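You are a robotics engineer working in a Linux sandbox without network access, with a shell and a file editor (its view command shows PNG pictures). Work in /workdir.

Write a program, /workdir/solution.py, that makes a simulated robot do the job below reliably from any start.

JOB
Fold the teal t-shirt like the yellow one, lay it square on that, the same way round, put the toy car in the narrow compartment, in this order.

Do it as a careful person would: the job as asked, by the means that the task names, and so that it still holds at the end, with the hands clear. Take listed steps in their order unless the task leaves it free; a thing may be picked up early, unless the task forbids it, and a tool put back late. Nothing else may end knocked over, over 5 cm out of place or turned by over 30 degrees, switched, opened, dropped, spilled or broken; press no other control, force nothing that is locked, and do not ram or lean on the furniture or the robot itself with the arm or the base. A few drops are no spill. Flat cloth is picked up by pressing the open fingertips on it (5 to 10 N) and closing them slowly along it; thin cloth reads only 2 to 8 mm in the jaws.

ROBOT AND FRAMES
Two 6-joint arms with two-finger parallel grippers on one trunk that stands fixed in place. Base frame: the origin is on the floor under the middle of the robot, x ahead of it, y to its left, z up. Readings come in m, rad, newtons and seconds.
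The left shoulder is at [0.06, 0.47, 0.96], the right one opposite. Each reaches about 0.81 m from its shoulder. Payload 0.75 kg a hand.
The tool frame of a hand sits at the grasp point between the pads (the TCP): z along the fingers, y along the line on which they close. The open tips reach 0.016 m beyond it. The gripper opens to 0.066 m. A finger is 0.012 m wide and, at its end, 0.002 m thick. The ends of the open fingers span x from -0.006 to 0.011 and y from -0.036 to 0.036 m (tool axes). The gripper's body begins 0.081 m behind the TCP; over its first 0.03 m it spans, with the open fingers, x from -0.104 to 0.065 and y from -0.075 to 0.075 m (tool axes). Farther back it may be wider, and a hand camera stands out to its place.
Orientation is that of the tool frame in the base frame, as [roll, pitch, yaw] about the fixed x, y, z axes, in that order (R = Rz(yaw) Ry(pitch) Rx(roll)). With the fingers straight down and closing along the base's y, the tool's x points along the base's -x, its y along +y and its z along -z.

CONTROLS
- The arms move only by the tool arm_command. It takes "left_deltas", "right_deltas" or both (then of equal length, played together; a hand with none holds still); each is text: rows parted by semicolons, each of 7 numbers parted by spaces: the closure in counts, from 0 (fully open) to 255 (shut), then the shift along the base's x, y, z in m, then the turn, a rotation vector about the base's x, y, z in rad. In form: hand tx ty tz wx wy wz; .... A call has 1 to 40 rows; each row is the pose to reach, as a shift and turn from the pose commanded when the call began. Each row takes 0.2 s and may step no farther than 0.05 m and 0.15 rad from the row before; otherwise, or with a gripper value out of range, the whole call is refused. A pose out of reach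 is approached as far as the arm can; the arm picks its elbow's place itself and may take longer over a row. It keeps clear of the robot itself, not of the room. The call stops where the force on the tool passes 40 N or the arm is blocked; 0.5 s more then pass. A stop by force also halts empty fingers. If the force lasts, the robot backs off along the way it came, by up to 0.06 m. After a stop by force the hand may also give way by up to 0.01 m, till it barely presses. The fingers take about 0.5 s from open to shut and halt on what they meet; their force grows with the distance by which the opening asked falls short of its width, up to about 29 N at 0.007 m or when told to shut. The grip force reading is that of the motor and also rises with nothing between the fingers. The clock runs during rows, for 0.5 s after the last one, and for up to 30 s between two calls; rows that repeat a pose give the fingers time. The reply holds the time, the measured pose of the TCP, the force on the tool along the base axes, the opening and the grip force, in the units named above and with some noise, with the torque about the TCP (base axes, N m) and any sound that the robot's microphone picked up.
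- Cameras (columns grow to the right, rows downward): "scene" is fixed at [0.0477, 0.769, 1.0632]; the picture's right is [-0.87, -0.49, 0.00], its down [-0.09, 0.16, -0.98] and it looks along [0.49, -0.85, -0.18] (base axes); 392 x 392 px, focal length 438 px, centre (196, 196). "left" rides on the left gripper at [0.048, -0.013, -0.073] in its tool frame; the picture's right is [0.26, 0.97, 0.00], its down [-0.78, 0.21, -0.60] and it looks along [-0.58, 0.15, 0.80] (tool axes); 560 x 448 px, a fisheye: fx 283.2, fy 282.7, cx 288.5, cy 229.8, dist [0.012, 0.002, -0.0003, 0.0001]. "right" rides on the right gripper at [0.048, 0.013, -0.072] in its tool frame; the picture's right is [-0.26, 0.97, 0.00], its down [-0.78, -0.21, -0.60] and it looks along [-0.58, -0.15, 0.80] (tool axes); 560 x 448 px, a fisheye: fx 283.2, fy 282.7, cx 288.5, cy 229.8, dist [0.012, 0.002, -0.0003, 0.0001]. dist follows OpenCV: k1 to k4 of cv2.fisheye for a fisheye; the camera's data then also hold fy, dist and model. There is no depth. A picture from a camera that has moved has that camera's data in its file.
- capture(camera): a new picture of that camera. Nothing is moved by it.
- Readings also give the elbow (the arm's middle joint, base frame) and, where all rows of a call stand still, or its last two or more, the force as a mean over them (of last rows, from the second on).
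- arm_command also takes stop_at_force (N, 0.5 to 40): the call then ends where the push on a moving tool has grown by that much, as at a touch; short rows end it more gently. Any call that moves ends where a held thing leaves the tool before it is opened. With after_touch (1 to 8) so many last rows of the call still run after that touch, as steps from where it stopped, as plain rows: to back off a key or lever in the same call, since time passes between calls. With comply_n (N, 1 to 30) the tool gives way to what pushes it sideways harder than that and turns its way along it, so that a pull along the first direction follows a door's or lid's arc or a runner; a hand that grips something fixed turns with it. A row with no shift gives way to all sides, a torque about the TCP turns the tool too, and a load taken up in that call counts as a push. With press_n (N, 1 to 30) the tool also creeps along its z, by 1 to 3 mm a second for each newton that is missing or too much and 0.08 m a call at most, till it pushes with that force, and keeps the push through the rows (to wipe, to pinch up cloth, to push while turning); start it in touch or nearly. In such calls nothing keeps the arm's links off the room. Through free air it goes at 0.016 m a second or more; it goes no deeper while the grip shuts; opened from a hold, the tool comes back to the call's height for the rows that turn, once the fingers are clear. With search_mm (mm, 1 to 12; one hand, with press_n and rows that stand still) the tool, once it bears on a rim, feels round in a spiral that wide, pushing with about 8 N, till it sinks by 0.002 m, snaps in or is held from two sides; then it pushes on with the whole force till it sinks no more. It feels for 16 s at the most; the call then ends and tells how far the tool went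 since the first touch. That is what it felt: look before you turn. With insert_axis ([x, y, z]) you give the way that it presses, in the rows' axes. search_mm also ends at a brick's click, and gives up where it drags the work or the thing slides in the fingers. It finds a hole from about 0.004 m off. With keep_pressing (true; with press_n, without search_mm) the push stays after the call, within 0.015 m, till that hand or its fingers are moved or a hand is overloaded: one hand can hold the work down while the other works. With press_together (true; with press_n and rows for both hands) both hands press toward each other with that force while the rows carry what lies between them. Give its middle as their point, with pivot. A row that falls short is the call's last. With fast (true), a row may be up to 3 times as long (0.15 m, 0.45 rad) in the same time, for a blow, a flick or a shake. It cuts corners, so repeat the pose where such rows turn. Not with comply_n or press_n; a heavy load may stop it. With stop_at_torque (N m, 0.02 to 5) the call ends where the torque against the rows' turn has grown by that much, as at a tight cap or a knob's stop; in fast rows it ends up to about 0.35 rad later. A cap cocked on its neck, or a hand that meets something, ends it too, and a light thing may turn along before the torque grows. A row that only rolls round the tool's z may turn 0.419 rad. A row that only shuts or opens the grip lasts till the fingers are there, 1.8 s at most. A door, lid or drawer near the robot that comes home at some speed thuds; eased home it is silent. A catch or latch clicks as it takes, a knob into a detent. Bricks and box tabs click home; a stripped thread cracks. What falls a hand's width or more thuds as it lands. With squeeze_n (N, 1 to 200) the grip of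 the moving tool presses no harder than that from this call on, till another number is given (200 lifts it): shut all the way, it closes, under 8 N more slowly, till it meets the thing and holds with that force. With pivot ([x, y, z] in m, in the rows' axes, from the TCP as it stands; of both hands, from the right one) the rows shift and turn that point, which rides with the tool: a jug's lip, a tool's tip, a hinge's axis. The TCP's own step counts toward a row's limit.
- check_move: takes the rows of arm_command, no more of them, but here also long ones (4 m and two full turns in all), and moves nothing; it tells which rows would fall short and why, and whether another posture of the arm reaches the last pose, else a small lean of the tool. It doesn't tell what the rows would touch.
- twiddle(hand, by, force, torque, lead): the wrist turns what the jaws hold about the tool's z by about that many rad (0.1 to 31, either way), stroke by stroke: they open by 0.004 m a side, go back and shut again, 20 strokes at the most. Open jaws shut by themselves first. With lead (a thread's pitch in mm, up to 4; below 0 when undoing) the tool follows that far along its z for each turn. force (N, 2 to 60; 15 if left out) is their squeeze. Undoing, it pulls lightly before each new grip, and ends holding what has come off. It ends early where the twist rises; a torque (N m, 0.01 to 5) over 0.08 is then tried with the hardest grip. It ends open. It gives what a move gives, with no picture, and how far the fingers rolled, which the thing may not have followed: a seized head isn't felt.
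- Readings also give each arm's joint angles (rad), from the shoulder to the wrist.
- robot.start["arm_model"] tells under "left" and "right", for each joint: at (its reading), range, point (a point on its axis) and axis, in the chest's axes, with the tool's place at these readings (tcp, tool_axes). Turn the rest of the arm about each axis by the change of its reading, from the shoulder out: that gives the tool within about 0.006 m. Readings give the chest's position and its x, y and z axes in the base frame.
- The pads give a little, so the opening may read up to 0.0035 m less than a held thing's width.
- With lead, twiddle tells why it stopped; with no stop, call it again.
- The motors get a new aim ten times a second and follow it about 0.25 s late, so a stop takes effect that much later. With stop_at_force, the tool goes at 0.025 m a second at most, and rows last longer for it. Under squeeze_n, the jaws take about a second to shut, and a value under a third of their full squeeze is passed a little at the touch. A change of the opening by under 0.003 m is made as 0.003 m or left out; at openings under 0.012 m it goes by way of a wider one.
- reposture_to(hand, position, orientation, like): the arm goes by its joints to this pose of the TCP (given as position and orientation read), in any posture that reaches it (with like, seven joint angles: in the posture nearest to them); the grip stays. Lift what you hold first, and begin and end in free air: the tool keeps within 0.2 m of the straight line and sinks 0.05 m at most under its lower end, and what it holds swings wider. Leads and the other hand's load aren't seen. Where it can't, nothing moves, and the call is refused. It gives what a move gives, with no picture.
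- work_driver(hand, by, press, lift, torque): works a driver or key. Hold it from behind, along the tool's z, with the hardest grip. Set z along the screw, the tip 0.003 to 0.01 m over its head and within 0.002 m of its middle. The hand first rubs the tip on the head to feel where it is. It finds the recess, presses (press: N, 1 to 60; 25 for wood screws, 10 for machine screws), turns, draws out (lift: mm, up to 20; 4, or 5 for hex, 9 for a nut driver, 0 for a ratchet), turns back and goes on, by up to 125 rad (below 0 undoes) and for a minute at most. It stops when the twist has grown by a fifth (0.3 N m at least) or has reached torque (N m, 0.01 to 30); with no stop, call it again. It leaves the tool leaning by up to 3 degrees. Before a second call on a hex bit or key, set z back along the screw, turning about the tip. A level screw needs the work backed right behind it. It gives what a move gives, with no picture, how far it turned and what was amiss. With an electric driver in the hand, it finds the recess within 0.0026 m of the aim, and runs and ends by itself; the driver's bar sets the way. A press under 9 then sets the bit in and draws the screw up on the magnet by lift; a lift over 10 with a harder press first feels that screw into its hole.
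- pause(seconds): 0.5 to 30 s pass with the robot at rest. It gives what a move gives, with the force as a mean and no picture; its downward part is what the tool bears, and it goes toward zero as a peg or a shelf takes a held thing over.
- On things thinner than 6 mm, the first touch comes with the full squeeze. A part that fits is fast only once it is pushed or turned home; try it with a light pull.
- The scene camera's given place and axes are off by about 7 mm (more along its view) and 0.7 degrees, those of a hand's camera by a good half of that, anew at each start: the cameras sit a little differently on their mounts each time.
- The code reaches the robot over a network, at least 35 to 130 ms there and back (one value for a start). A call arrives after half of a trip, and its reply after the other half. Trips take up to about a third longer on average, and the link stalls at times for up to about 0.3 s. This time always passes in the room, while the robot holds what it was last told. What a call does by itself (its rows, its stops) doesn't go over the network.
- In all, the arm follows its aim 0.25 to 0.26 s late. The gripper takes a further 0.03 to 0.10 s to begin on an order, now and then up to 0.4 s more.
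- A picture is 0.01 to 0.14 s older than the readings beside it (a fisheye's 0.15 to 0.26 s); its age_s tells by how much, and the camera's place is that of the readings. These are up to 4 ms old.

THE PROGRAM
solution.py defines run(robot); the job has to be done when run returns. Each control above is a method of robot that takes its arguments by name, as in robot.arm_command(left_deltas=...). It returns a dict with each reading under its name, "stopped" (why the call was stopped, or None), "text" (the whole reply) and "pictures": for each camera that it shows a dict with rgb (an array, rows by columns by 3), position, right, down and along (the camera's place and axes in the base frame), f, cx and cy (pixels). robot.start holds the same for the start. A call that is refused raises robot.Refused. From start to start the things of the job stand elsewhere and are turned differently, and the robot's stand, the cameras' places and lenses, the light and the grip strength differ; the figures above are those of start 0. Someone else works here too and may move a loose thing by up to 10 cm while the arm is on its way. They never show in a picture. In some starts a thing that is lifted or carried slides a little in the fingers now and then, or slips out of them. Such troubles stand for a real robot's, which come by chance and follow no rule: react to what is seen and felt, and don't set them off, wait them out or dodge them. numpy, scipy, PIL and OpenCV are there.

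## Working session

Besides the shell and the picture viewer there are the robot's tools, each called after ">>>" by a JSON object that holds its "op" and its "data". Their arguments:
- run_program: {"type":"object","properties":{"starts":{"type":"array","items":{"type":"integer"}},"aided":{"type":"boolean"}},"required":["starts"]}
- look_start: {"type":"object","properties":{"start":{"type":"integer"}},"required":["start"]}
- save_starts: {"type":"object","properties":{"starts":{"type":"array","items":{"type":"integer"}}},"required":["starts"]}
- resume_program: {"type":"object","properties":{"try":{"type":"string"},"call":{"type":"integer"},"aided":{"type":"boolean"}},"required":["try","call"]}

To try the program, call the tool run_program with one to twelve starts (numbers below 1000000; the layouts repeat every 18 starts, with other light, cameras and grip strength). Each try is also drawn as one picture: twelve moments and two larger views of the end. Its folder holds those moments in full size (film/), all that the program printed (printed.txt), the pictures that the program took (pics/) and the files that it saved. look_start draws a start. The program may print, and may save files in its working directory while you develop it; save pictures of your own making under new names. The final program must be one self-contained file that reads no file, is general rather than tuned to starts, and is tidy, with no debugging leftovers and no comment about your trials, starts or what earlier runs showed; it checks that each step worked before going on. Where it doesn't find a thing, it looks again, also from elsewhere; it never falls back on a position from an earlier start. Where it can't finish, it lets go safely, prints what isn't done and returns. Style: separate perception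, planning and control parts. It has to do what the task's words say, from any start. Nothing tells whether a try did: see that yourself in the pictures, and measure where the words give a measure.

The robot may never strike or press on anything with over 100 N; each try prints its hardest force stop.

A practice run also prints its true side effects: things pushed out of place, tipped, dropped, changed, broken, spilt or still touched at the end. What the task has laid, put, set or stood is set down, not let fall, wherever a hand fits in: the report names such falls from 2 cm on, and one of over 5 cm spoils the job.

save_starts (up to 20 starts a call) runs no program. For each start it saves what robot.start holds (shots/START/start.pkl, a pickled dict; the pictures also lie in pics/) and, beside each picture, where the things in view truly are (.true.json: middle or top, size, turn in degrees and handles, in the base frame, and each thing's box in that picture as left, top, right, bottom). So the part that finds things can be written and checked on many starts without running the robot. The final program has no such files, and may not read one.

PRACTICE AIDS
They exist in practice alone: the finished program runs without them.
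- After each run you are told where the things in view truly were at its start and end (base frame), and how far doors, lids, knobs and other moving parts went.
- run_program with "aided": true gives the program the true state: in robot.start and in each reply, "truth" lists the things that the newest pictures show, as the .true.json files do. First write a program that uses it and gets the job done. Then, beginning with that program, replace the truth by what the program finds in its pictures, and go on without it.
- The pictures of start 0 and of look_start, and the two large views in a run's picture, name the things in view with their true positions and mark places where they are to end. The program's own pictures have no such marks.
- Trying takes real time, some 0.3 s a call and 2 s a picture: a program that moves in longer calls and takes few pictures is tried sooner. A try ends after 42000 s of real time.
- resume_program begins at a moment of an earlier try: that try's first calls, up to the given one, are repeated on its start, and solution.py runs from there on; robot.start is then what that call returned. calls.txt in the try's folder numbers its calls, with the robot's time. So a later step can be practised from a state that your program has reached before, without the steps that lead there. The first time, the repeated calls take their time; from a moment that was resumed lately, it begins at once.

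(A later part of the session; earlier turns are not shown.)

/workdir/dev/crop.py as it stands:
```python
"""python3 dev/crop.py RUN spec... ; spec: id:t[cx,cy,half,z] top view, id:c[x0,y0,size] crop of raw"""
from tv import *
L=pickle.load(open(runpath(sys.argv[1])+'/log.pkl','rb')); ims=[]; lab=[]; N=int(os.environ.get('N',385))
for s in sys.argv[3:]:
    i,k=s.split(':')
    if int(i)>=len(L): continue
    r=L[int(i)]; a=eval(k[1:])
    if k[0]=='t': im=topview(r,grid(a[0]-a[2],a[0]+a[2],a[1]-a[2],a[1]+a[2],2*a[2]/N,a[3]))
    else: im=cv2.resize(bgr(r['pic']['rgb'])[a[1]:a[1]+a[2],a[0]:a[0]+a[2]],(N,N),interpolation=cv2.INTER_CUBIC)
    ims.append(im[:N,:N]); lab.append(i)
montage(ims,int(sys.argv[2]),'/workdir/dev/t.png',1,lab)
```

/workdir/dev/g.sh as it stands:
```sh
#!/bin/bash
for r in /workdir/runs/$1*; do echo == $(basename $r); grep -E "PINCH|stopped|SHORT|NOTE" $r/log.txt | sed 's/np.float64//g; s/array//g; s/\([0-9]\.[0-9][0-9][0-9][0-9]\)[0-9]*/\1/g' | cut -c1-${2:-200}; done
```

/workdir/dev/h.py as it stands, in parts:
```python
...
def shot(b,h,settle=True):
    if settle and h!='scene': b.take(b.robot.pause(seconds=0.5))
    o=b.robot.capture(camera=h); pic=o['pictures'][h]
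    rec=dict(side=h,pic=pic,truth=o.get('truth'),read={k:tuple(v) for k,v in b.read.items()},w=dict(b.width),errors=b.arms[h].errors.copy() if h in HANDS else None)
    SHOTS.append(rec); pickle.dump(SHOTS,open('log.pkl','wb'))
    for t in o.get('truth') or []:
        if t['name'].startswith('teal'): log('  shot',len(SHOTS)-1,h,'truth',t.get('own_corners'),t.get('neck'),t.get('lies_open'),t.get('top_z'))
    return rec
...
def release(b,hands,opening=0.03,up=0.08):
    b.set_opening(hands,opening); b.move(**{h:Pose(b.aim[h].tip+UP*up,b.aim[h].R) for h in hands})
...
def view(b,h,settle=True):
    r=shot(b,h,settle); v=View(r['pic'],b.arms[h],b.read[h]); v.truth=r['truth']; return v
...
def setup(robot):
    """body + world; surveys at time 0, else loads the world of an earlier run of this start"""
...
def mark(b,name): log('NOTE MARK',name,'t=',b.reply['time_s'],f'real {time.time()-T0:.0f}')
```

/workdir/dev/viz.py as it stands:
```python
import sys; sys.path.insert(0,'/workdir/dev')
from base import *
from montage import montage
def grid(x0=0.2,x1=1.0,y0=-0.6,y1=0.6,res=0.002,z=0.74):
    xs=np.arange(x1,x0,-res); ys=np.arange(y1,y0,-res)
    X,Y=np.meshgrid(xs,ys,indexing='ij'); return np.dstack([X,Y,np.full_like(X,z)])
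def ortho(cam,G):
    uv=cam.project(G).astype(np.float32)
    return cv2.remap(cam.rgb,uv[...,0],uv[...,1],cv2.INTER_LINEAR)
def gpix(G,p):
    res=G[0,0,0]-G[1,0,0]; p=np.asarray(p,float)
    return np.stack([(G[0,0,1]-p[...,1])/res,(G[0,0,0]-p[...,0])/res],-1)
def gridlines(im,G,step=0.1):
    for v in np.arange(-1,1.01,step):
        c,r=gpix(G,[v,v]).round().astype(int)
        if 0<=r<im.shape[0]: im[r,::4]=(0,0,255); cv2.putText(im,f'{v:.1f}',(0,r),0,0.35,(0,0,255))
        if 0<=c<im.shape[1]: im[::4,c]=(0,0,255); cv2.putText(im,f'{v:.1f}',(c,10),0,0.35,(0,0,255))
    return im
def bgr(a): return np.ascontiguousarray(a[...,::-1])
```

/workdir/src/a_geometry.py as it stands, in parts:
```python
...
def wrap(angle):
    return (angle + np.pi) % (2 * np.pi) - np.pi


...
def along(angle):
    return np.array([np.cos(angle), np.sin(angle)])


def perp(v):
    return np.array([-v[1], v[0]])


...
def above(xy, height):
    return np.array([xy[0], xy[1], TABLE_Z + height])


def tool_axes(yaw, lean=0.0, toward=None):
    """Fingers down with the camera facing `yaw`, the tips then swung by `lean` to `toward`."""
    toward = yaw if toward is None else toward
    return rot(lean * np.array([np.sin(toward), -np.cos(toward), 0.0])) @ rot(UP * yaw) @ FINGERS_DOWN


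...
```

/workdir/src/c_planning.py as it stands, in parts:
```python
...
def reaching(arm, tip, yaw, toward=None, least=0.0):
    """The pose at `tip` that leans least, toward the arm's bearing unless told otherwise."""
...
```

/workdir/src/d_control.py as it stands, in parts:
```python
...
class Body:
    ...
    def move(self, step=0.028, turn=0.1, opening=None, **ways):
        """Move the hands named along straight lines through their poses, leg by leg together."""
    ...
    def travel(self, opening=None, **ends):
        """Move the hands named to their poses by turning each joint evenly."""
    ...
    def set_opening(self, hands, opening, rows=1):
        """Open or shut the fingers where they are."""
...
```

View /workdir/dev/u.png

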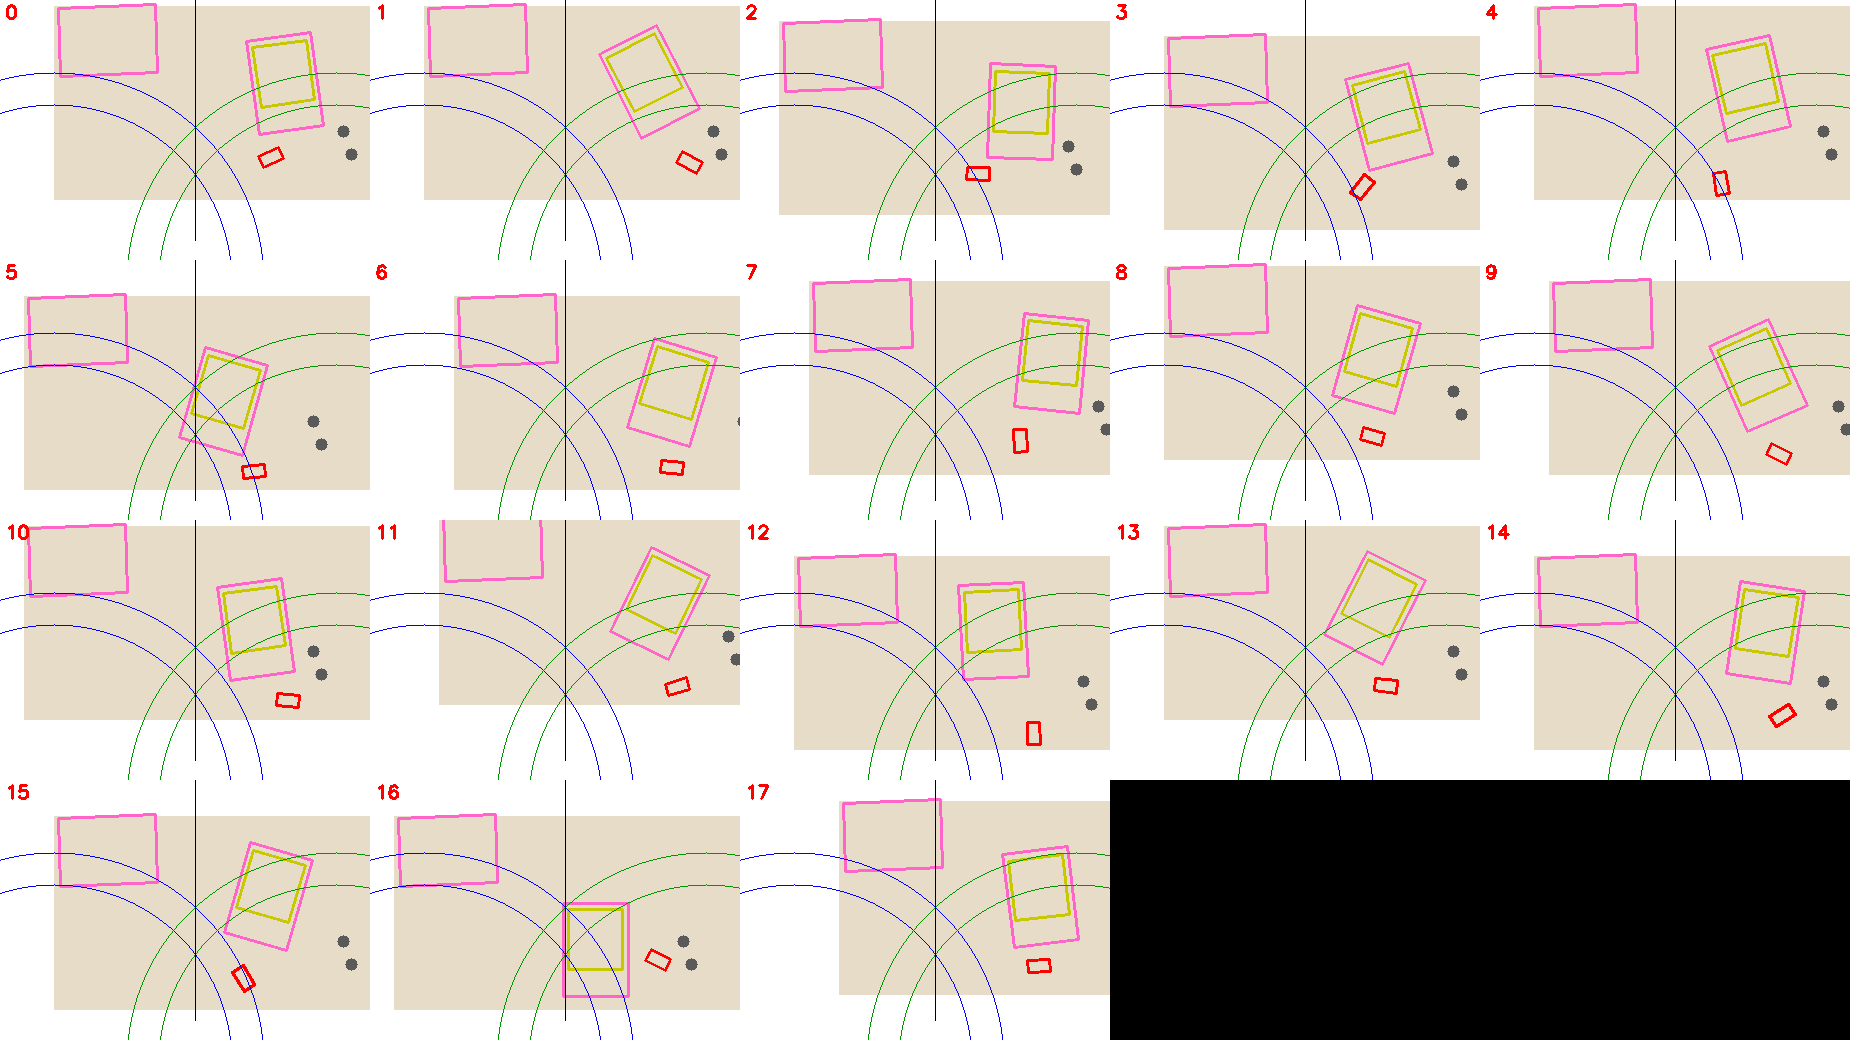

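```bash
cd /workdir; N=400 python3 dev/crop.py 031 4 "6:t[0.41,0.23,0.16,0.755]" "9:c[100,100,200]" "10:c[100,60,240]" "11:c[80,40,240]" "12:c[40,60,200]" "13:c[40,80,180]" "14:c[40,80,180]" "15:t[0.75,-0.3,0.17,0.8]"
```

```text
(no output)
```

View /workdir/dev/t.png

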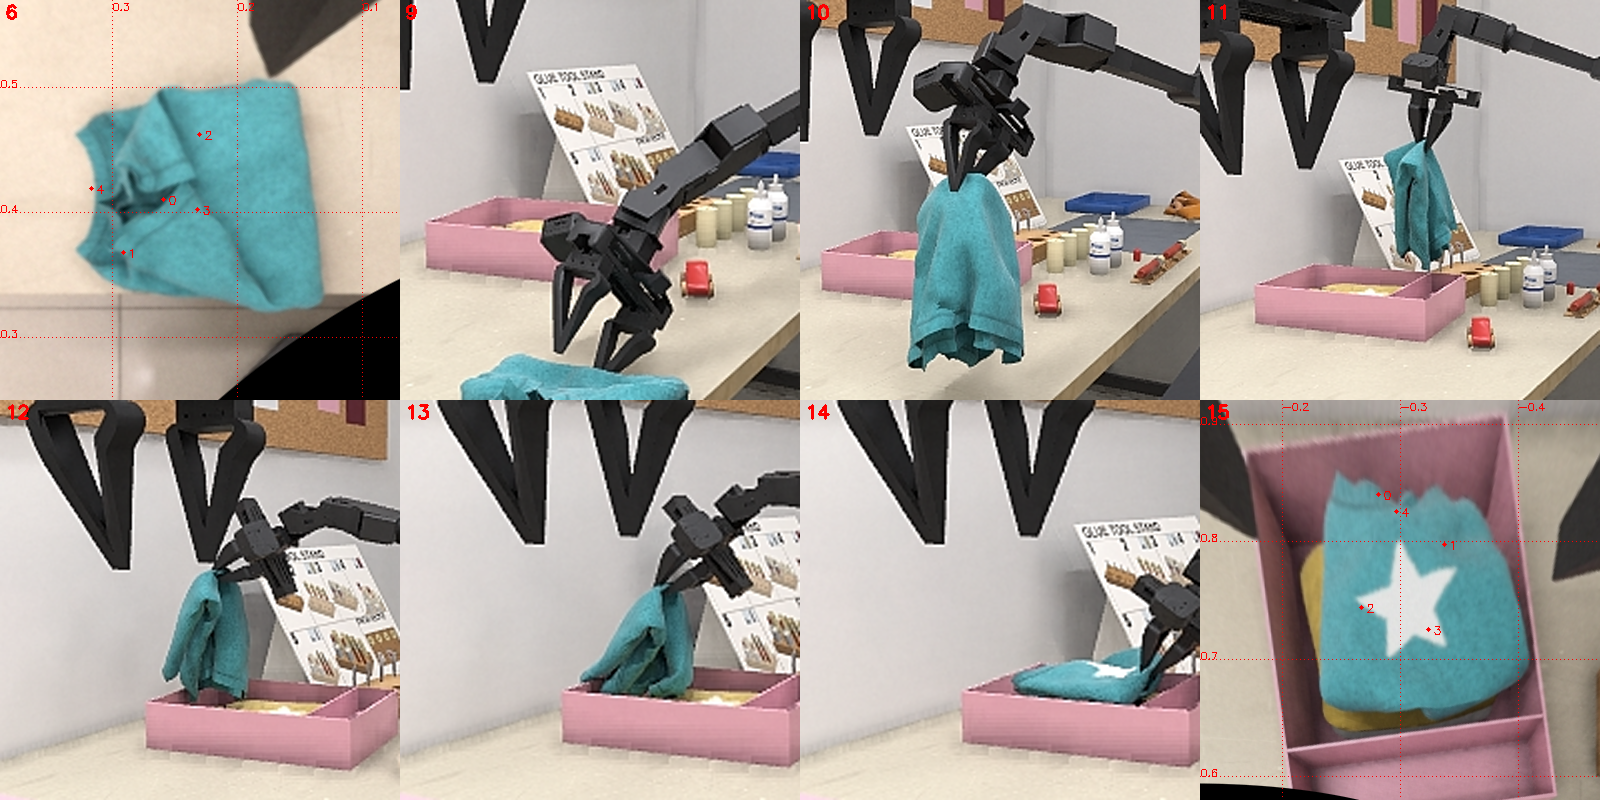

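```bash
cd /workdir; cat src/b2_things.py src/b3_shirt.py
```

```text
# =====================================================================================
# Perception: the things on the table
# =====================================================================================

class Block(namedtuple("Block", "centre yaw size top")):
    """An upright block; its first size is measured along `yaw`."""

    def local(self, points):
        return (np.asarray(points)[..., :2] - self.centre) @ np.c_[along(self.yaw), perp(along(self.yaw))]

    def distance(self, points):
        """How far points lie outside of its outline, seen from above."""
        beyond = np.abs(self.local(points)) - np.asarray(self.size) / 2
        return np.linalg.norm(np.maximum(beyond, 0), axis=-1) + np.minimum(beyond.max(-1), 0)

    def corners(self):
        signs = np.array([(1, 1), (1, -1), (-1, -1), (-1, 1)]) * self.size / 2
        return self.centre + signs @ np.array([along(self.yaw), perp(along(self.yaw))])

    def facing(self, direction):
        """The same block, with the one of its four yaws that is nearest to the direction."""
        quarters = int(np.round(wrap(direction - self.yaw) / (np.pi / 2)))
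        size = np.asarray(self.size)[::-1] if quarters % 2 else self.size
        return self._replace(yaw=wrap(self.yaw + quarters * np.pi / 2), size=size)


COLOURS = {     # bounds on log(red / green) and log(blue / green), the table being grey
    "teal": (-3.0, -0.3, -0.08, 0.28),
    "pink": (0.15, 0.62, 0.055, 0.4),
    "red": (0.62, 3.0, -0.06, 0.3),
    "yellow": (-0.1, 0.22, -3.0, -0.33),
}


def coloured(view, name):
    red, blue = np.log(view.colour[..., 0] / view.colour[..., 1]), np.log(view.colour[..., 2] / view.colour[..., 1])
    low_red, high_red, low_blue, high_blue = COLOURS[name]
    return (low_red < red) & (red < high_red) & (low_blue < blue) & (blue < high_blue)


class Plan:
    """A map of a level plane, seen from above."""

    def __init__(self, z, low=(0.1, -0.75), high=(1.1, 0.7), cell=0.004):
        self.low, self.cell = np.array(low, float), cell
        x, y = np.meshgrid(np.arange(low[0], high[0], cell), np.arange(low[1], high[1], cell))
        self.points = np.dstack([x, y, np.full_like(x, z)])

    def places(self, pixels):
        return self.low + np.asarray(pixels) * self.cell

    def pixels(self, places):
        return (np.asarray(places)[..., :2] - self.low) / self.cell

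    def blend(self, views, image_of):
        """The mean of the views' images on this plane, steep and near views counting most."""
        total, weights = 0.0, 0.0
        for view in views:
            pixels = view.project(self.points)
            steepness = (view.p[2] - self.points[..., 2]) / np.linalg.norm(self.points - view.p, axis=2)
            weight = (sample(~view.hidden, pixels) > 0.99) * np.maximum(steepness, 0) ** 4
            total, weights = total + weight * sample(image_of(view), pixels), weights + weight
        return total / np.maximum(weights, 1e-6), weights > 0.01

    def patches(self, mask, least_area):
        """The outlines of the mask's patches, the largest first."""
        outlines = cv2.findContours(mask.astype(np.uint8), cv2.RETR_EXTERNAL, cv2.CHAIN_APPROX_NONE)[0]
        return [self.places(outline[:, 0]) for outline in sorted(outlines, key=cv2.contourArea, reverse=True)
                if cv2.contourArea(outline) * self.cell ** 2 > least_area]


def block_around(points, top):
    centre, size, angle = cv2.minAreaRect(np.float32(points))
    return Block(np.array(centre), rad(angle), np.array(size), top)


def coloured_blocks(views, names, top, least_area):
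    """Rough blocks around the patches that show these colours at a height."""
    plan = Plan(top)
    share, _ = plan.blend(views, lambda view: sum(coloured(view, name) for name in names))
    mask = cv2.morphologyEx((share > 0.55).astype(np.uint8), cv2.MORPH_CLOSE, disc(3))
    return [block_around(outline, top) for outline in plan.patches(mask, least_area)]


def outline_rays(view, names, near, bottom):
    """The rays along the outline of the coloured thing that the rough block `near` stands for."""
    mask = sum(coloured(view, name) for name in names).astype(np.uint8)
    mask = cv2.morphologyEx(cv2.morphologyEx(mask, cv2.MORPH_CLOSE, disc(2)), cv2.MORPH_OPEN, disc(1))
    outlines = cv2.findContours(mask, cv2.RETR_EXTERNAL, cv2.CHAIN_APPROX_NONE)[0]
    pixels = np.concatenate([outline[:, 0] for outline in outlines if len(outline) > 30] + [np.zeros((0, 2))]) + 0.5
    rays = view.rays(pixels)
    pixels = pixels[(rays[:, 2] < -0.3) & (np.abs(block_misfit(near, bottom, view.p, rays)) < 0.02)]
    if len(pixels) < 20:
        return np.zeros((0, 3))
    hull = cv2.convexHull(np.float32(view.on_plane(pixels, near.top)[:, :2]))
    depth = np.array([cv2.pointPolygonTest(hull, tuple(p), True) for p in view.on_plane(pixels, near.top)[:, :2]])
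    visible = cv2.erode((~view.hidden).astype(np.uint8), disc(3), borderValue=0)
    return view.rays(spread(pixels[(depth < 0.003) & (sample(visible, pixels) > 0.5)], 80))


def block_misfit(block, bottom, origin, rays):
    """How far rays pass outside of a block."""
    heights = np.linspace(bottom, block.top, 5)[:, None]
    places = origin + rays * ((heights - origin[2]) / np.minimum(rays[:, 2], -0.01))[..., None]
    return block.distance(places).min(0) * np.abs(rays[:, 2])


def fit_block(views, names, guess, bottom=TABLE_Z):
    """The block whose outline fits the coloured thing's in all the views."""
    outlines = [(view.p, outline_rays(view, names, guess, bottom)) for view in views]
    if sum(len(rays) for _, rays in outlines) < 30:
        return guess
    x = start = np.r_[guess.centre, guess.yaw, guess.size, guess.top]
    leeway = np.array([0.02, 0.02, 0.3, 0.02, 0.02, 0.002])

    def residuals(x, scale):
        block = Block(x[:2], x[2], x[3:5], x[5])
        misfits = np.concatenate([block_misfit(block, bottom, *outline) for outline in outlines])
        return np.r_[0.3 * softened(misfits / scale), (x - start) / leeway]

    for scale in (0.006, 0.002):
        x = least_squares(residuals, x, args=(scale,), x_scale=leeway, max_nfev=20).x
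    return Block(x[:2], x[2], x[3:5], x[5])


def star_centre(views, near, height):
    """The middle of the white print on a shirt within the block `near`, or None."""
    plan = Plan(height, near.centre - 0.2, near.centre + 0.2, 0.002)
    white, _ = plan.blend(views, lambda view: (np.abs(np.log(view.colour / view.colour[..., 1:2])).max(2) < 0.2)
                          & (view.colour[..., 1] > 0.6))
    stars = plan.patches((white > 0.5) & (near.distance(plan.points) < -0.012), 0.0004)
    return stars[0].mean(0) if stars else None


BOX_HEIGHT, PILE_HEIGHT, CAR_HEIGHT, LID_HEIGHT = 0.068, 0.042, 0.03, 0.05
CAR_SIZE = (0.074, 0.041)


def find_pile(views):
    """The yellow shirt, its yaw pointing to its collar."""
    top = TABLE_Z + PILE_HEIGHT
    blocks = coloured_blocks(views, ["yellow"], top, 0.015)
    if not blocks:
        return None
    steep = sorted(views, key=lambda view: unit(np.append(blocks[0].centre, top) - view.p)[2])
    pile = fit_block(steep[:3], ["yellow"], blocks[0], top - 0.012)
    star = star_centre(views, pile, top)
    return None if star is None else pile.facing(heading(pile.centre - star))


def find_box(views, pile):
    """The box that the pile lies in, its yaw pointing from its narrow compartment to the pile."""
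    blocks = coloured_blocks(views, ["pink", "yellow"], TABLE_Z + BOX_HEIGHT, 0.03)
    blocks = [block for block in blocks if block.distance(pile.centre) < 0]
    if not blocks:
        return None
    box = fit_block(views, ["pink", "yellow"], fit_block(views, ["pink", "yellow"], blocks[0]))
    lengthwise = along(box.yaw + np.argmax(box.size) * np.pi / 2)
    return box.facing(heading(lengthwise * np.sign(lengthwise @ (pile.centre - box.centre))))


def find_compartment(views, box):
    """The narrow compartment: it lies between the box's end and the bright top of the divider."""
    plan = Plan(box.top, box.centre - 0.2, box.centre + 0.2, 0.002)
    brightness, seen = plan.blend(views, lambda view: view.colour[..., 2] * coloured(view, "pink"))
    local = box.local(plan.points)
    inside = seen & (np.abs(local[..., 1]) < 0.4 * box.size[1])
    widths = np.arange(0.03, 0.4 * box.size[0], 0.002)
    profile = np.array([brightness[inside & (np.abs(local[..., 0] + box.size[0] / 2 - width) < 0.0015)].sum()
                        for width in widths])
    width = widths[np.argmax(profile - ndimage.grey_opening(profile, 7))]
    return Block(box.centre - along(box.yaw) * (box.size[0] - width) / 2, box.yaw,
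                 np.array([width, box.size[1]]) - 0.006, box.top)


def find_car(views):
    """The red thing that has the toy car's size, its yaw pointing along it."""
    cars = []
    for block in coloured_blocks(views, ["red"], TABLE_Z + CAR_HEIGHT, 0.0012):
        block = fit_block(views, ["red"], block, TABLE_Z + 0.008)
        cars.append(block.facing(block.yaw + np.argmax(block.size) * np.pi / 2))
    cars = [car for car in cars if dist(car.size, CAR_SIZE) < 0.025]
    return min(cars, key=lambda car: dist(car.size, CAR_SIZE), default=None)


def find_lid(views, box):
    blocks = coloured_blocks(views, ["pink"], TABLE_Z + LID_HEIGHT, 0.03)
    blocks = [block for block in blocks if box.distance(block.centre) > 0]
    return fit_block(views, ["pink"], blocks[0]) if blocks else None
# =====================================================================================
# Perception: the teal shirt
# =====================================================================================

def shirt_outline(views, height=0.004):
    """The outline of the shirt on the table, counter-clockwise, with a point every 2 mm."""
    plan = Plan(TABLE_Z + height, (0.1, -0.35), (0.95, 0.7), 0.002)
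    share, _ = plan.blend(views, lambda view: coloured(view, "teal"))
    outlines = plan.patches(cv2.morphologyEx((share > 0.7).astype(np.uint8), cv2.MORPH_CLOSE, disc(2)), 0.008)
    if not outlines:
        return None
    outline = outlines[0] if cv2.contourArea(np.float32(outlines[0]), True) > 0 else outlines[0][::-1]
    outline = ndimage.gaussian_filter1d(outline, 1.0, axis=0, mode="wrap")
    run = np.r_[0, np.cumsum(np.linalg.norm(np.roll(outline, -1, 0) - outline, axis=1))]
    return np.c_[tuple(np.interp(np.arange(0, run[-1], 0.002), run[:-1], line, period=run[-1]) for line in outline.T)]


Corner = namedtuple("Corner", "place inward sharpness")


def outline_corners(outline, side=0.03):
    """The outline's jutting corners; `sharpness` is the angle by which the outline turns there."""
    steps = int(side / 0.002)
    before, after = outline - np.roll(outline, steps, 0), np.roll(outline, -steps, 0) - outline
    turn = wrap(np.arctan2(after[:, 1], after[:, 0]) - np.arctan2(before[:, 1], before[:, 0]))
    peaks = (turn == ndimage.maximum_filter1d(turn, 2 * steps, mode="wrap")) & (turn > rad(30))
    return [Corner(outline[i], unit(unit(after[i]) - unit(before[i])), turn[i]) for i in np.nonzero(peaks)[0]]


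def hanging_ends(views, holder):
    """The ends of the hanging shirt, the lowest first: for each, its middle 2 cm above its tip."""
    offsets = np.arange(-0.14, 0.141, 0.004)
    heights = np.arange(holder[2] - 0.5, holder[2] - 0.15, 0.004)
    space = np.stack(np.meshgrid(holder[0] + offsets, holder[1] + offsets, heights, indexing="ij"), -1)
    possible, witnesses = np.ones(space.shape[:3], bool), np.zeros(space.shape[:3])
    for view in views:
        pixels = view.project(space.reshape(-1, len(heights), 3))
        teal = cv2.dilate(coloured(view, "teal").astype(np.uint8), disc(1))
        teal, seen = (sample(image, pixels).reshape(possible.shape) > 0.5 for image in (teal, ~view.hidden))
        possible &= teal | ~seen
        witnesses += teal
    labels, count = ndimage.label(possible & (witnesses >= 2))
    if not count:
        return []
    cloth = labels == 1 + np.argmax(np.bincount(labels.ravel())[1:])
    underside = np.where(cloth.any(2), cloth.argmax(2), len(heights))
    ends = []
    for level in range(underside.min(), underside.min() + 12):
        lobes = ndimage.label(underside <= level + 5, np.ones((3, 3)))[0]
        for lobe in np.unique(lobes[underside == level]):
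            if underside[lobes == lobe].min() == level:
                ends.append(np.append(space[lobes == lobe, 0, :2].mean(0), heights[0] + 0.004 * level + 0.02))
    return ends


# The shirt's pattern: across from its middle line, and up from its hem.
HEM_CORNER, SLEEVE_TIP, NECK, STAR = (np.array(p) for p in ((0.135, 0.0), (0.231, 0.272), (0.0, 0.362), (0.0, 0.245)))
ARMPIT = np.array((0.146, 0.217))
SHOULDER_LINE = [SLEEVE_TIP, (0.128, 0.332), (0.056, 0.368), (0.05, 0.376), (0.025, 0.364), NECK]
SLEEVE = [ARMPIT, (0.182, 0.202)] + SHOULDER_LINE
MIRROR = np.array([-1.0, 1.0])


def stitched(corners):
    """Points every 6 mm along a line through the corners."""
    corners = np.array(corners, float)
    return np.concatenate([np.linspace(a, b, int(dist(a, b) / 0.006) + 1, endpoint=False)
                           for a, b in zip(corners, corners[1:])])


OPEN_SIDE = stitched([(0.0, 0.0), HEM_CORNER] + SLEEVE)
OPEN_TOP = stitched([(0.142, 0.14)] + SLEEVE + [MIRROR * p for p in SHOULDER_LINE[-2:0:-1]])


class Lie(namedtuple("Lie", "origin angle fit")):
    """How the pattern lies on the table, and the share of it that the outline bears out."""

    def axes(self):
        return np.array([along(self.angle), perp(along(self.angle))])

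    def table(self, points):
        return self.origin + np.asarray(points) @ self.axes()

    def pattern(self, places):
        return (np.asarray(places)[..., :2] - self.origin) @ self.axes().T


def fit_pattern(outline, part, tip=SLEEVE_TIP):
    """Where a part of the pattern fits the outline best; `tip` is a corner of that part."""
    tree = cKDTree(outline)

    def gaps(x):
        return tree.query(Lie(x[:2], x[2], 0).table(part))[0]

    tries = [np.append(corner.place - Lie(0.0, angle, 0).table(tip), angle)
             for corner in outline_corners(outline) for angle in rad(np.arange(0, 360, 6))]
    tries.sort(key=lambda x: np.minimum(gaps(x), 0.025).sum())
    fits = [minimize(lambda x: np.log1p((gaps(x) / 0.005) ** 2).sum(), x, method="Nelder-Mead",
                     options={"initial_simplex": x + np.r_[np.zeros((1, 3)), np.diag([0.01, 0.01, 0.06])],
                              "xatol": 3e-4, "fatol": 0.1}) for x in tries[:4]]
    if not fits:
        return Lie(np.zeros(2), 0.0, 0.0)
    x = min(fits, key=lambda fit: fit.fun).x
    return Lie(x[:2], wrap(x[2]), float(np.mean(gaps(x) < 0.012)))


def corner_near(outline, place):
    """The outline's corner at about this place, or None."""
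    corners = [c for c in outline_corners(outline, 0.024) if c.sharpness > rad(45) and dist(c.place, place) < 0.035]
    return min(corners, key=lambda c: dist(c.place, place), default=None)
```

```bash
cd /workdir; cat src/b1_calibration.py; cat dev/tv.py; ls cal
```

```text
# =====================================================================================
# Perception: pictures and calibration
# =====================================================================================

Table = namedtuple("Table", "near far left")


class View(Camera):
    """A picture of a hand's camera, placed where the arm's errors say that it truly was."""

    def __init__(self, picture, arm, read):
        super().__init__(picture)
        self.arm, self.read_p, self.read_R = arm, self.p, self.R
        q = arm.inverse(read)
        self.joints, self.load = arm.frames(q)[:2], arm.gravity_torque(q)
        self.place()
        smooth = cv2.GaussianBlur(self.rgb.astype(np.float32), (0, 0), 0.8) + 4
        bright = smooth.mean(2) > 0.6 * np.percentile(smooth.mean(2), 85)
        tint = np.log(smooth / smooth.mean(2, keepdims=True))
        plain = bright & (np.linalg.norm(tint - np.median(tint[bright], 0), axis=2) < 0.12)
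        self.colour = smooth / np.median(smooth[plain if plain.any() else bright], 0)
        dark = (self.colour.max(2) < 0.3).astype(np.uint8)
        self.hidden = cv2.dilate(cv2.morphologyEx(dark, cv2.MORPH_OPEN, disc(2)), disc(4)) > 0

    def place(self):
        errors, R, t = self.arm.errors, np.eye(3), np.zeros(3)
        for point, axis, angle in zip(*self.joints, errors[:6] + errors[6:12] * self.load):
            turn = rot(axis * angle)
            t, R = R @ (point - turn @ point) + t, R @ turn
        self.p = R @ (self.read_p + self.read_R @ errors[15:]) + t
        self.R = R @ self.read_R @ rot(errors[12:15])


def disc(radius):
    return cv2.getStructuringElement(cv2.MORPH_ELLIPSE, (2 * radius + 1,) * 2)


def spread(items, count):
    """At most `count` of the items, taken evenly."""
    return items[np.linspace(0, len(items) - 1, min(len(items), count)).astype(int)]


def sample(image, pixels):
    """The image's values at these (column, row) places; zero outside of it."""
    pixels = np.asarray(pixels, np.float32) - 0.5
    flat = pixels.ndim == 2
    values = cv2.remap(image.astype(np.float32), pixels[None] if flat else pixels, None, cv2.INTER_LINEAR)
    return values[0] if flat else values


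def edge_points(view):
    """The picture's edges to a fraction of a pixel, strongest first, and the way across each."""
    shade = np.log(cv2.GaussianBlur(view.colour, (0, 0), 0.9) + 0.05)
    dx, dy = (cv2.Sobel(shade, cv2.CV_32F, *order) / 8 for order in ((1, 0), (0, 1)))
    channel = np.argmax(dx * dx + dy * dy, 2)[..., None]
    dx, dy = (np.take_along_axis(g, channel, 2)[..., 0] for g in (dx, dy))
    strength = np.hypot(dx, dy)
    edges = cv2.Canny((dx * 1e4).astype(np.int16), (dy * 1e4).astype(np.int16), 70, 130, L2gradient=True)
    edges[view.hidden] = edges[:4] = edges[-4:] = edges[:, :4] = edges[:, -4:] = 0
    rows, columns = np.nonzero(edges)
    peak = strength[rows, columns]
    across = np.c_[dx[rows, columns], dy[rows, columns]] / peak[:, None]
    pixels = np.c_[columns, rows] + 0.5
    before, after = sample(strength, pixels - across), sample(strength, pixels + across)
    pixels += across * np.clip((before - after) / (2 * (before - 2 * peak + after) - 1e-9), -0.7, 0.7)[:, None]
    order = np.argsort(-peak)
    return pixels[order], across[order]


def straight_edges(view):
    """Eight rays along each long straight edge of the room, in the camera's axes."""
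    pixels, across = edge_points(view)
    tint = sample(view.colour, pixels)
    plain = np.abs(np.log(tint[:, 0] / tint[:, 1])) < 0.13
    pixels, across = pixels[plain], across[plain]
    rays = view.own_rays(pixels)
    normals = np.cross(rays, view.own_rays(pixels + across[:, ::-1] * [-1, 1]))
    normals /= np.linalg.norm(normals, axis=1, keepdims=True)
    free, lines = np.ones(len(rays), bool), []
    for seed in range(len(rays)):
        if not free[seed]:
            continue
        members = np.nonzero(free & (normals @ normals[seed] > 0.985) & (rays @ rays[seed] > np.cos(0.08))
                             & (np.abs(rays @ normals[seed]) < 0.007))[0]
        for _ in range(6):
            if len(members) < 12:
                break
            plane = np.linalg.svd(rays[members], full_matrices=False)[2][2]
            plane *= np.sign(plane @ normals[seed])
            members = np.nonzero(free & (normals @ plane > 0.97) & (np.abs(rays @ plane) < 0.003))[0]
            run = rays[members] @ np.cross(plane, rays[seed])
            members, run = members[np.argsort(run)], np.sort(run)
            piece = np.cumsum(np.diff(run, prepend=run[:1]) > 0.04)
            members = members[piece == piece[np.argmin(np.abs(run))]] if len(members) else members
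        free[members] = free[seed] = False
        if len(members) >= 45:
            lines.append(np.array([unit(rays[part].mean(0)) for part in np.array_split(members, 8)]))
    return lines


def shared_features(views):
    """For each pair of views, the rays to the features that both show."""
    sift, found = cv2.SIFT_create(contrastThreshold=0.006, edgeThreshold=7), []
    for view in views:
        clear = cv2.erode((~view.hidden).astype(np.uint8), disc(3))
        points, codes = sift.detectAndCompute(cv2.cvtColor(view.rgb, cv2.COLOR_RGB2GRAY), clear)
        if len(points) > 5:
            rays = view.own_rays(np.array([p.pt for p in points]) + 0.25)
            found.append((view, rays, np.sqrt(codes / codes.sum(1, keepdims=True))))
    pairs = []
    for (a, rays_a, codes_a), (b, rays_b, codes_b) in itertools.combinations(found, 2):
        likeness = codes_a @ codes_b.T
        best, unlike = likeness.argmax(1), np.sqrt(np.maximum(1 - np.sort(likeness, 1)[:, -2:], 0))
        good = (unlike[:, 1] < 0.78 * unlike[:, 0]) & (likeness.argmax(0)[best] == np.arange(len(best)))
        good &= np.abs(ray_gaps(a, rays_a, b, rays_b[best])) < 0.1
        if good.sum() >= 6 and dist(a.p, b.p) > 0.04:
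            kept = spread(np.nonzero(good)[0], 12)
            pairs.append((a, rays_a[kept], b, rays_b[best[kept]]))
    return pairs


def ray_gaps(a, rays_a, b, rays_b):
    """The angles by which rays of two views miss each other."""
    base, rays_a, rays_b = unit(b.p - a.p), rays_a @ a.R.T, rays_b @ b.R.T
    side_a, side_b = np.cross(base, rays_a), np.cross(base, rays_b)
    return (side_a * rays_b).sum(1) / np.sqrt((side_a ** 2 + side_b ** 2).sum(1) + 1e-9)


def line_misfit(view, rays, axis, point=None):
    """The angles between an edge's rays and a line along that axis (through that point)."""
    rays = rays @ view.R.T
    return rays @ unit(np.cross(rays.mean(0) if point is None else point - view.p, np.eye(3)[axis]))


def table_edge(lines, axis, low, high, tolerance):
    """The place across `axis` where most edges agree at the table's height, and these edges."""
    seen = []
    for view, rays in lines:
        ways = rays @ view.R.T
        if ways[:, 2].max() < -0.2:
            places = view.p + ways * ((TABLE_Z - view.p[2]) / ways[:, 2])[:, None]
            place, length = places[:, 1 - axis].mean(), np.ptp(places[:, axis])
            if low < place < high and length > 0.08 and np.ptp(places[:, 1 - axis]) < 6 * tolerance * length:
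                seen.append((place, dist(ways[0], ways[-1]), view, rays))
    if not seen:
        return 0.0, []
    places, weights = np.array([s[:2] for s in seen]).T
    middle = places[np.argmax(np.exp(-((places[:, None] - places) / tolerance) ** 2) @ weights)]
    return middle, [s[2:] for s in seen if abs(s[0] - middle) < 1.5 * tolerance]


ERROR_SPREAD = np.r_[0.02, 0.02, 0.02, 0.05, 0.05, 0.08, 1e-4, 0.003, 0.003, 0.02, 0.02, 1e-4,
                     [0.007] * 3, [0.004] * 3]
EDGE_RANGES = ((1, 0.1, 0.5), (1, 0.82, 1.2), (0, 0.25, 0.75))     # the table's near, far and left edges


def softened(errors):
    """Residuals whose squares grow only slowly beyond one, so that outliers count for little."""
    return np.sign(errors) * np.sqrt(np.log1p(errors ** 2))


def calibrate(views, arms):
    """Find the arms' errors from the room's square edges and from features; gives the table."""
    lines = [(view, rays) for view in views for rays in straight_edges(view)]
    pairs = shared_features(views)
    usual = [Pose(above((0.44, arm.shoulder[1] / 2), 0.1), FINGERS_DOWN) for arm in arms]

    def apply(x):
        for arm, errors in zip(arms, x[:36].reshape(2, 18)):
            arm.errors = errors * ERROR_SPREAD
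        for view in views:
            view.place()

    def residuals(x, scale, square, edges):
        apply(x)
        angles = [ray_gaps(*pair) for pair in pairs] + [line_misfit(*line) for line in square]
        for (axis, _, _), (_, members), place in zip(EDGE_RANGES, edges, x[36:] / 100):
            angles += 3 * [line_misfit(*line, axis, above((place, place), 0)) for line in members]
        tips = [(arm.true_pose(pose).tip - pose.tip) / 0.0015 for arm, pose in zip(arms, usual)]
        return np.concatenate([0.3 * softened(np.concatenate(angles + [[]]) / scale), *tips, x[:36]])

    x = np.zeros(39)
    for scale, tolerance in ((0.02, 0.0), (0.006, 0.02), (0.003, 0.012), (0.0015, 0.006)):
        edges = [table_edge(lines, *limits, tolerance) for limits in EDGE_RANGES]
        x[36:] = [100 * place for place, _ in edges]
        square = [(view, rays, axis) for view, rays in lines for axis in range(3)
                  if np.abs(line_misfit(view, rays, axis)).max() < 4 * scale * dist(rays[0], rays[-1])]
        x = least_squares(residuals, x, args=(scale, square, edges), max_nfev=6).x
        apply(x)
    if not all(members for _, members in edges):
        raise Failure("the table's edges are not seen")
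    return Table(*x[36:] / 100)
"""top views: python3 dev/tv.py RUN ids [x0,x1,y0,y1,res,z] [cols]"""
from h import *
from viz import grid,gpix,gridlines,bgr
def runpath(a):
    if a=='-': return sorted(glob.glob('/workdir/runs/*'))[-1]
    return sorted(glob.glob(f'/workdir/runs/{a}*'))[-1]
def topview(r,G):
    c=cam_of(r); uv=c.project(G).astype(np.float32); im=gridlines(bgr(cv2.remap(c.rgb,uv[...,0]-0.5,uv[...,1]-0.5,cv2.INTER_LINEAR)),G)
    t=teal(r)
    if t and 'own_corners' in t:
        for k,p in enumerate(t['own_corners']+[t['neck']]):
            u=gpix(G,p).astype(int); cv2.circle(im,tuple(u),2,(0,0,255),-1); cv2.putText(im,str(k),tuple(u+5),0,0.4,(0,0,255),1)
    return im
if __name__=='__main__':
    G=grid(*(eval(sys.argv[3]) if len(sys.argv)>3 and sys.argv[3]!='-' else (0.26,0.78,-0.15,0.5,0.0012,0.748))); ims=[]; lab=[]
    for run in sys.argv[1].split(','):
        L=pickle.load(open(runpath(run)+'/log.pkl','rb'))
        for i in (range(len(L)) if sys.argv[2]=='all' else sys.argv[2].split(',')):
            raw=str(i).startswith('r'); i=int(str(i).lstrip('r')); r=L[i]
            im=bgr(r['pic']['rgb']) if raw or r['side']=='scene' else topview(r,G)
            if im.shape[0]>G.shape[0]: k=G.shape[0]/im.shape[0]; im=cv2.resize(im,None,fx=k,fy=k,interpolation=cv2.INTER_AREA)
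            ims.append(im); lab.append(f'{run}:{i}')
    montage(ims,min(len(ims),int(sys.argv[4]) if len(sys.argv)>4 else 3),'/workdir/dev/t.png',1,lab)
0.pkl
1.pkl
10.pkl
11.pkl
12.pkl
13.pkl
14.pkl
15.pkl
16.pkl
17.pkl
2.pkl
3.pkl
4.pkl
5.pkl
6.pkl
7.pkl
8.pkl
9.pkl
w0.pkl
w11.pkl
w17.pkl
w2.pkl
w3.pkl
w5.pkl
```

```bash
cd /workdir; cat > dev/steps4.py <<'EOF'
from steps3 import *
def things(rec,*names):
    for t in rec['truth'] or []:
        if any(n in t['name'] for n in names): log('NOTE truth',t['name'],t.get('centre'),t.get('yaw'),t.get('size'),t.get('tilt'),t.get('corners'),t.get('top_z'))
def move_car(b,car,place,yaw_to=None):
    R=b.arms['right']; yaw=min((car.yaw,wrap(car.yaw+np.pi)),key=lambda y:abs(wrap(y-rad(20))))
    P=Pose(above(car.centre,0.008),tool_axes(yaw))
    b.travel(opening=0.066,right=Pose(P.tip+UP*0.1,P.R)); b.move(step=0.02,right=P); b.set_opening(['right'],SHUT,3); log('NOTE car width',b.width)
    Q=Pose(above(place,0.008),tool_axes(yaw if yaw_to is None else yaw_to))
    b.move(right=[Pose(P.tip+UP*0.1,P.R),Pose(Q.tip+UP*0.1,Q.R),Q]); release(b,['right'],0.066,0.12)
def box_at(box,s,t): return box.centre+along(box.yaw)*s+perp(along(box.yaw))*t
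EOF
cat > solution.py <<'EOF'
import sys; sys.path.insert(0,'/workdir/dev')
from steps4 import *
def run(robot):
    b,w=setup(robot); mark(b,'setup'); R=b.arms['right']; log('NOTE',w.box,w.comp,w.car,w.pile)
    def look(): things(shot(b,'scene'),'box','yellow','car')
    look(); move_car(b,w.car,(w.x0+0.04,-0.40),0); look()
    box=w.box; p=box_at(box,-box.size[0]/2,0); yaw=box.yaw+np.pi/2
    at=lambda p,z,yaw:reaching(R,above(p,z),yaw,least=0)
    b.travel(opening=0.03,right=at(p,0.13,yaw)); b.move(step=0.015,right=at(p,0.04,yaw)); b.set_opening(['right'],SHUT,3); log('NOTE wall',b.width,b.grip_force)
    b.move(step=0.015,right=at(p+[-0.08,0],0.04,yaw)); look()
    b.move(step=0.015,right=at(p+[-0.08,0.10],0.04,yaw)); look()
    b.move(step=0.015,turn=0.06,right=at(p+[-0.08,0.10],0.04,yaw+0.4)); look()
    b.move(step=0.015,turn=0.06,right=at(p+[-0.19,0.13],0.04,yaw+0.2)); look(); view(b,'right',False)
    b.move(step=0.015,turn=0.06,right=at(p,0.04,yaw)); look()
    release(b,['right'],0.03,0.1); look()
EOF
```

```text
(no output)
```

>>> {"op": "run_program", "data": {"starts": [0], "aided": true}}

```text
start 0: the program ran to its end; ended at 36 s after 27 calls; force stops 0; side effects: none; picture: runs/044_start0/film.png
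truly, at the start (base frame, m): teal t-shirt middle [0.573, 0.34, 0.762], its own corners (two of the hem, then the upper outer ends) [[0.488, 0.322, 0.742], [0.578, 0.256, 0.741], [0.635, 0.278, 0.741], [0.464, 0.392, 0.741]], the middle of its top edge [0.634, 0.346, 0.742], 26% lying open; toy car middle [0.475, -0.253, 0.759], turned 115.0 degrees
truly, at the end (base frame, m): teal t-shirt middle [0.573, 0.34, 0.762], its own corners (two of the hem, then the upper outer ends) [[0.488, 0.322, 0.742], [0.578, 0.256, 0.741], [0.635, 0.278, 0.741], [0.464, 0.392, 0.741]], the middle of its top edge [0.634, 0.346, 0.742], 26% lying open; toy car middle [0.371, -0.401, 0.759], turned -179.0 degrees; narrow compartment top [0.602, -0.317, 0.77], turned -81.0 degrees; pink gift box middle [0.723, -0.298, 0.774], turned -81.0 degrees; spare roller sleeve middle [0.563, -0.495, 0.77], turned 90.0 degrees; folded yellow t-shirt middle [0.755, -0.292, 0.774], turned -81.0 degrees; folded white t-shirt middle [0.755, -0.289, 0.754], turned -81.0 degrees; small glue bottle middle [0.485, -0.52, 0.793], turned -90.0 degrees; spare roller sleeve middle [0.563, -0.558, 0.77], turned 90.0 degrees; small glue bottle middle [0.485, -0.592, 0.793], turned -70.0 degrees; round paste brush middle [0.396, -0.554, 0.757], turned 0.0 degrees; spare roller sleeve middle [0.563, -0.621, 0.77], turned 90.0 degrees; spare roller sleeve middle [0.563, -0.684, 0.77], turned 90.0 degrees; red nozzle cap middle [0.455, -0.66, 0.751], turned 90.0 degrees
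```

```bash
cd /workdir; dev/g.sh 044 260| grep -v "truth toy"; grep "right tip" runs/044*/log.txt | tail -9 | cut -c1-170;  N=400 python3 dev/crop.py 044 4 "1:c[40,120,200]" "2:c[40,120,200]" "3:c[40,120,200]" "4:c[40,120,200]" "5:c[80,120,240]" "6:c[56,0,448]" "7:c[40,120,200]" "8:c[40,120,200]"
```

```text
== 044_start0
NOTE world Table(near=(0.3345), far=(1.0124), left=(0.4715)) -0.05
NOTE MARK setup t= 2.3 real 2
NOTE Block(centre=([ 0.7248, -0.3022]), yaw=(0.1368), size=([0.3126, 0.2142]), top=(0.8066)) Block(centre=([ 0.6006, -0.3193]), yaw=(0.1368), size=([0.056 , 0.2082]), top=(0.8066)) Block(centre=([ 0.4759, -0.2522]), yaw=(1.9880), size=([0.0688, 0.0218]), top=(
NOTE truth pink gift box [0.721, -0.301, 0.774] -82.0 [0.216, 0.312, 0.068] 0 None None
NOTE car width {'left': 0.0659, 'right': 0.027}
NOTE truth pink gift box [0.721, -0.301, 0.774] -82.0 [0.216, 0.312, 0.068] 0 None None
NOTE truth folded yellow t-shirt [0.754, -0.296, 0.774] -82.0 [0.18, 0.199, 0.02] 0 None None
NOTE wall {'left': 0.0659, 'right': 0.0027} {'left': 0.0, 'right': 29.1}
NOTE truth pink gift box [0.643, -0.304, 0.774] -83.0 [0.216, 0.312, 0.068] 0 None None
NOTE truth folded yellow t-shirt [0.676, -0.299, 0.774] -83.0 [0.18, 0.199, 0.02] 0 None None
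NOTE truth pink gift box [0.644, -0.209, 0.775] -84.0 [0.216, 0.312, 0.068] 0 None None
NOTE truth folded yellow t-shirt [0.677, -0.204, 0.775] -84.0 [0.18, 0.199, 0.02] 0 None None
NOTE truth pink gift box [0.626, -0.149, 0.775] -61.0 [0.216, 0.312, 0.068] 0 None None
NOTE truth folded yellow t-shirt [0.655, -0.132, 0.775] -61.0 [0.18, 0.199, 0.02] 0 None None
NOTE truth pink gift box [0.527, -0.147, 0.774] -72.0 [0.216, 0.312, 0.068] 0 None None
NOTE truth folded yellow t-shirt [0.558, -0.136, 0.774] -72.0 [0.18, 0.199, 0.02] 0 None None
NOTE truth pink gift box [0.723, -0.298, 0.774] -81.0 [0.216, 0.312, 0.068] 0 None None
NOTE truth folded yellow t-shirt [0.755, -0.292, 0.775] -81.0 [0.18, 0.199, 0.02] 0 None None
NOTE truth pink gift box [0.723, -0.298, 0.774] -81.0 [0.216, 0.312, 0.068] 0 None None
NOTE truth folded yellow t-shirt [0.755, -0.292, 0.774] -81.0 [0.18, 0.199, 0.02] 0 None None
  t=20.3 (27s) right tip=[ 0.5674 -0.322   0.777 ] e=[-2.5  1.5 -3. ] eR=[0.2 0.3 0.3] w=0.03 gf=0.0 F=[3.2, 0.5, 3.6]  
  t=21.8 (29s) right tip=[ 0.5659 -0.3232  0.7734] e=[-4.   0.3 -6.6] eR=[-0.2  0.8  0.3] w=0.0027 gf=29.1 F=[-14.0, -5.0, 1.6]  
  t=23.6 (33s) right tip=[ 0.4885 -0.324   0.7738] e=[-1.5 -0.5 -6.2] eR=[-0.1  0.3 -0.3] w=0.0027 gf=28.9 F=[15.9, 4.1, -6.4]  
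  t=25.6 (38s) right tip=[ 0.4885 -0.2246  0.7755] e=[-1.4 -1.  -4.5] eR=[ 0.   0.3 -1.1] w=0.0027 gf=29.3 F=[-14.3, -9.6, 0.6]  
  t=27.6 (43s) right tip=[ 0.4899 -0.2237  0.7756] e=[-0.  -0.2 -4.4] eR=[-0.2  0.4 -0.7] w=0.0027 gf=29.0 F=[4.4, 1.6, 1.7]  
  t=29.8 (50s) right tip=[ 0.379  -0.1943  0.7748] e=[-0.9 -0.7 -5.2] eR=[ 0.1  0.4 -0.5] w=0.0027 gf=28.9 F=[12.2, 8.0, -5.7]  
  t=33.7 (63s) right tip=[ 0.5678 -0.3236  0.7744] e=[-2.1 -0.  -5.6] eR=[-0.3  0.5  1. ] w=0.0027 gf=29.2 F=[-18.5, -4.2, -0.4]  
  t=34.7 (65s) right tip=[ 0.5693 -0.325   0.7743] e=[-0.6 -1.4 -5.7] eR=[-0.1  0.4  0.2] w=0.0296 gf=0.1 F=[-8.4, -2.0, 2.6]  
  t=36.0 (66s) right tip=[ 0.5703 -0.3251  0.8737] e=[ 0.4 -1.5 -6.3] eR=[-0.   0.7  0.1] w=0.0296 gf=0.2 F=[0.0, -0.2, -6.9]  
```

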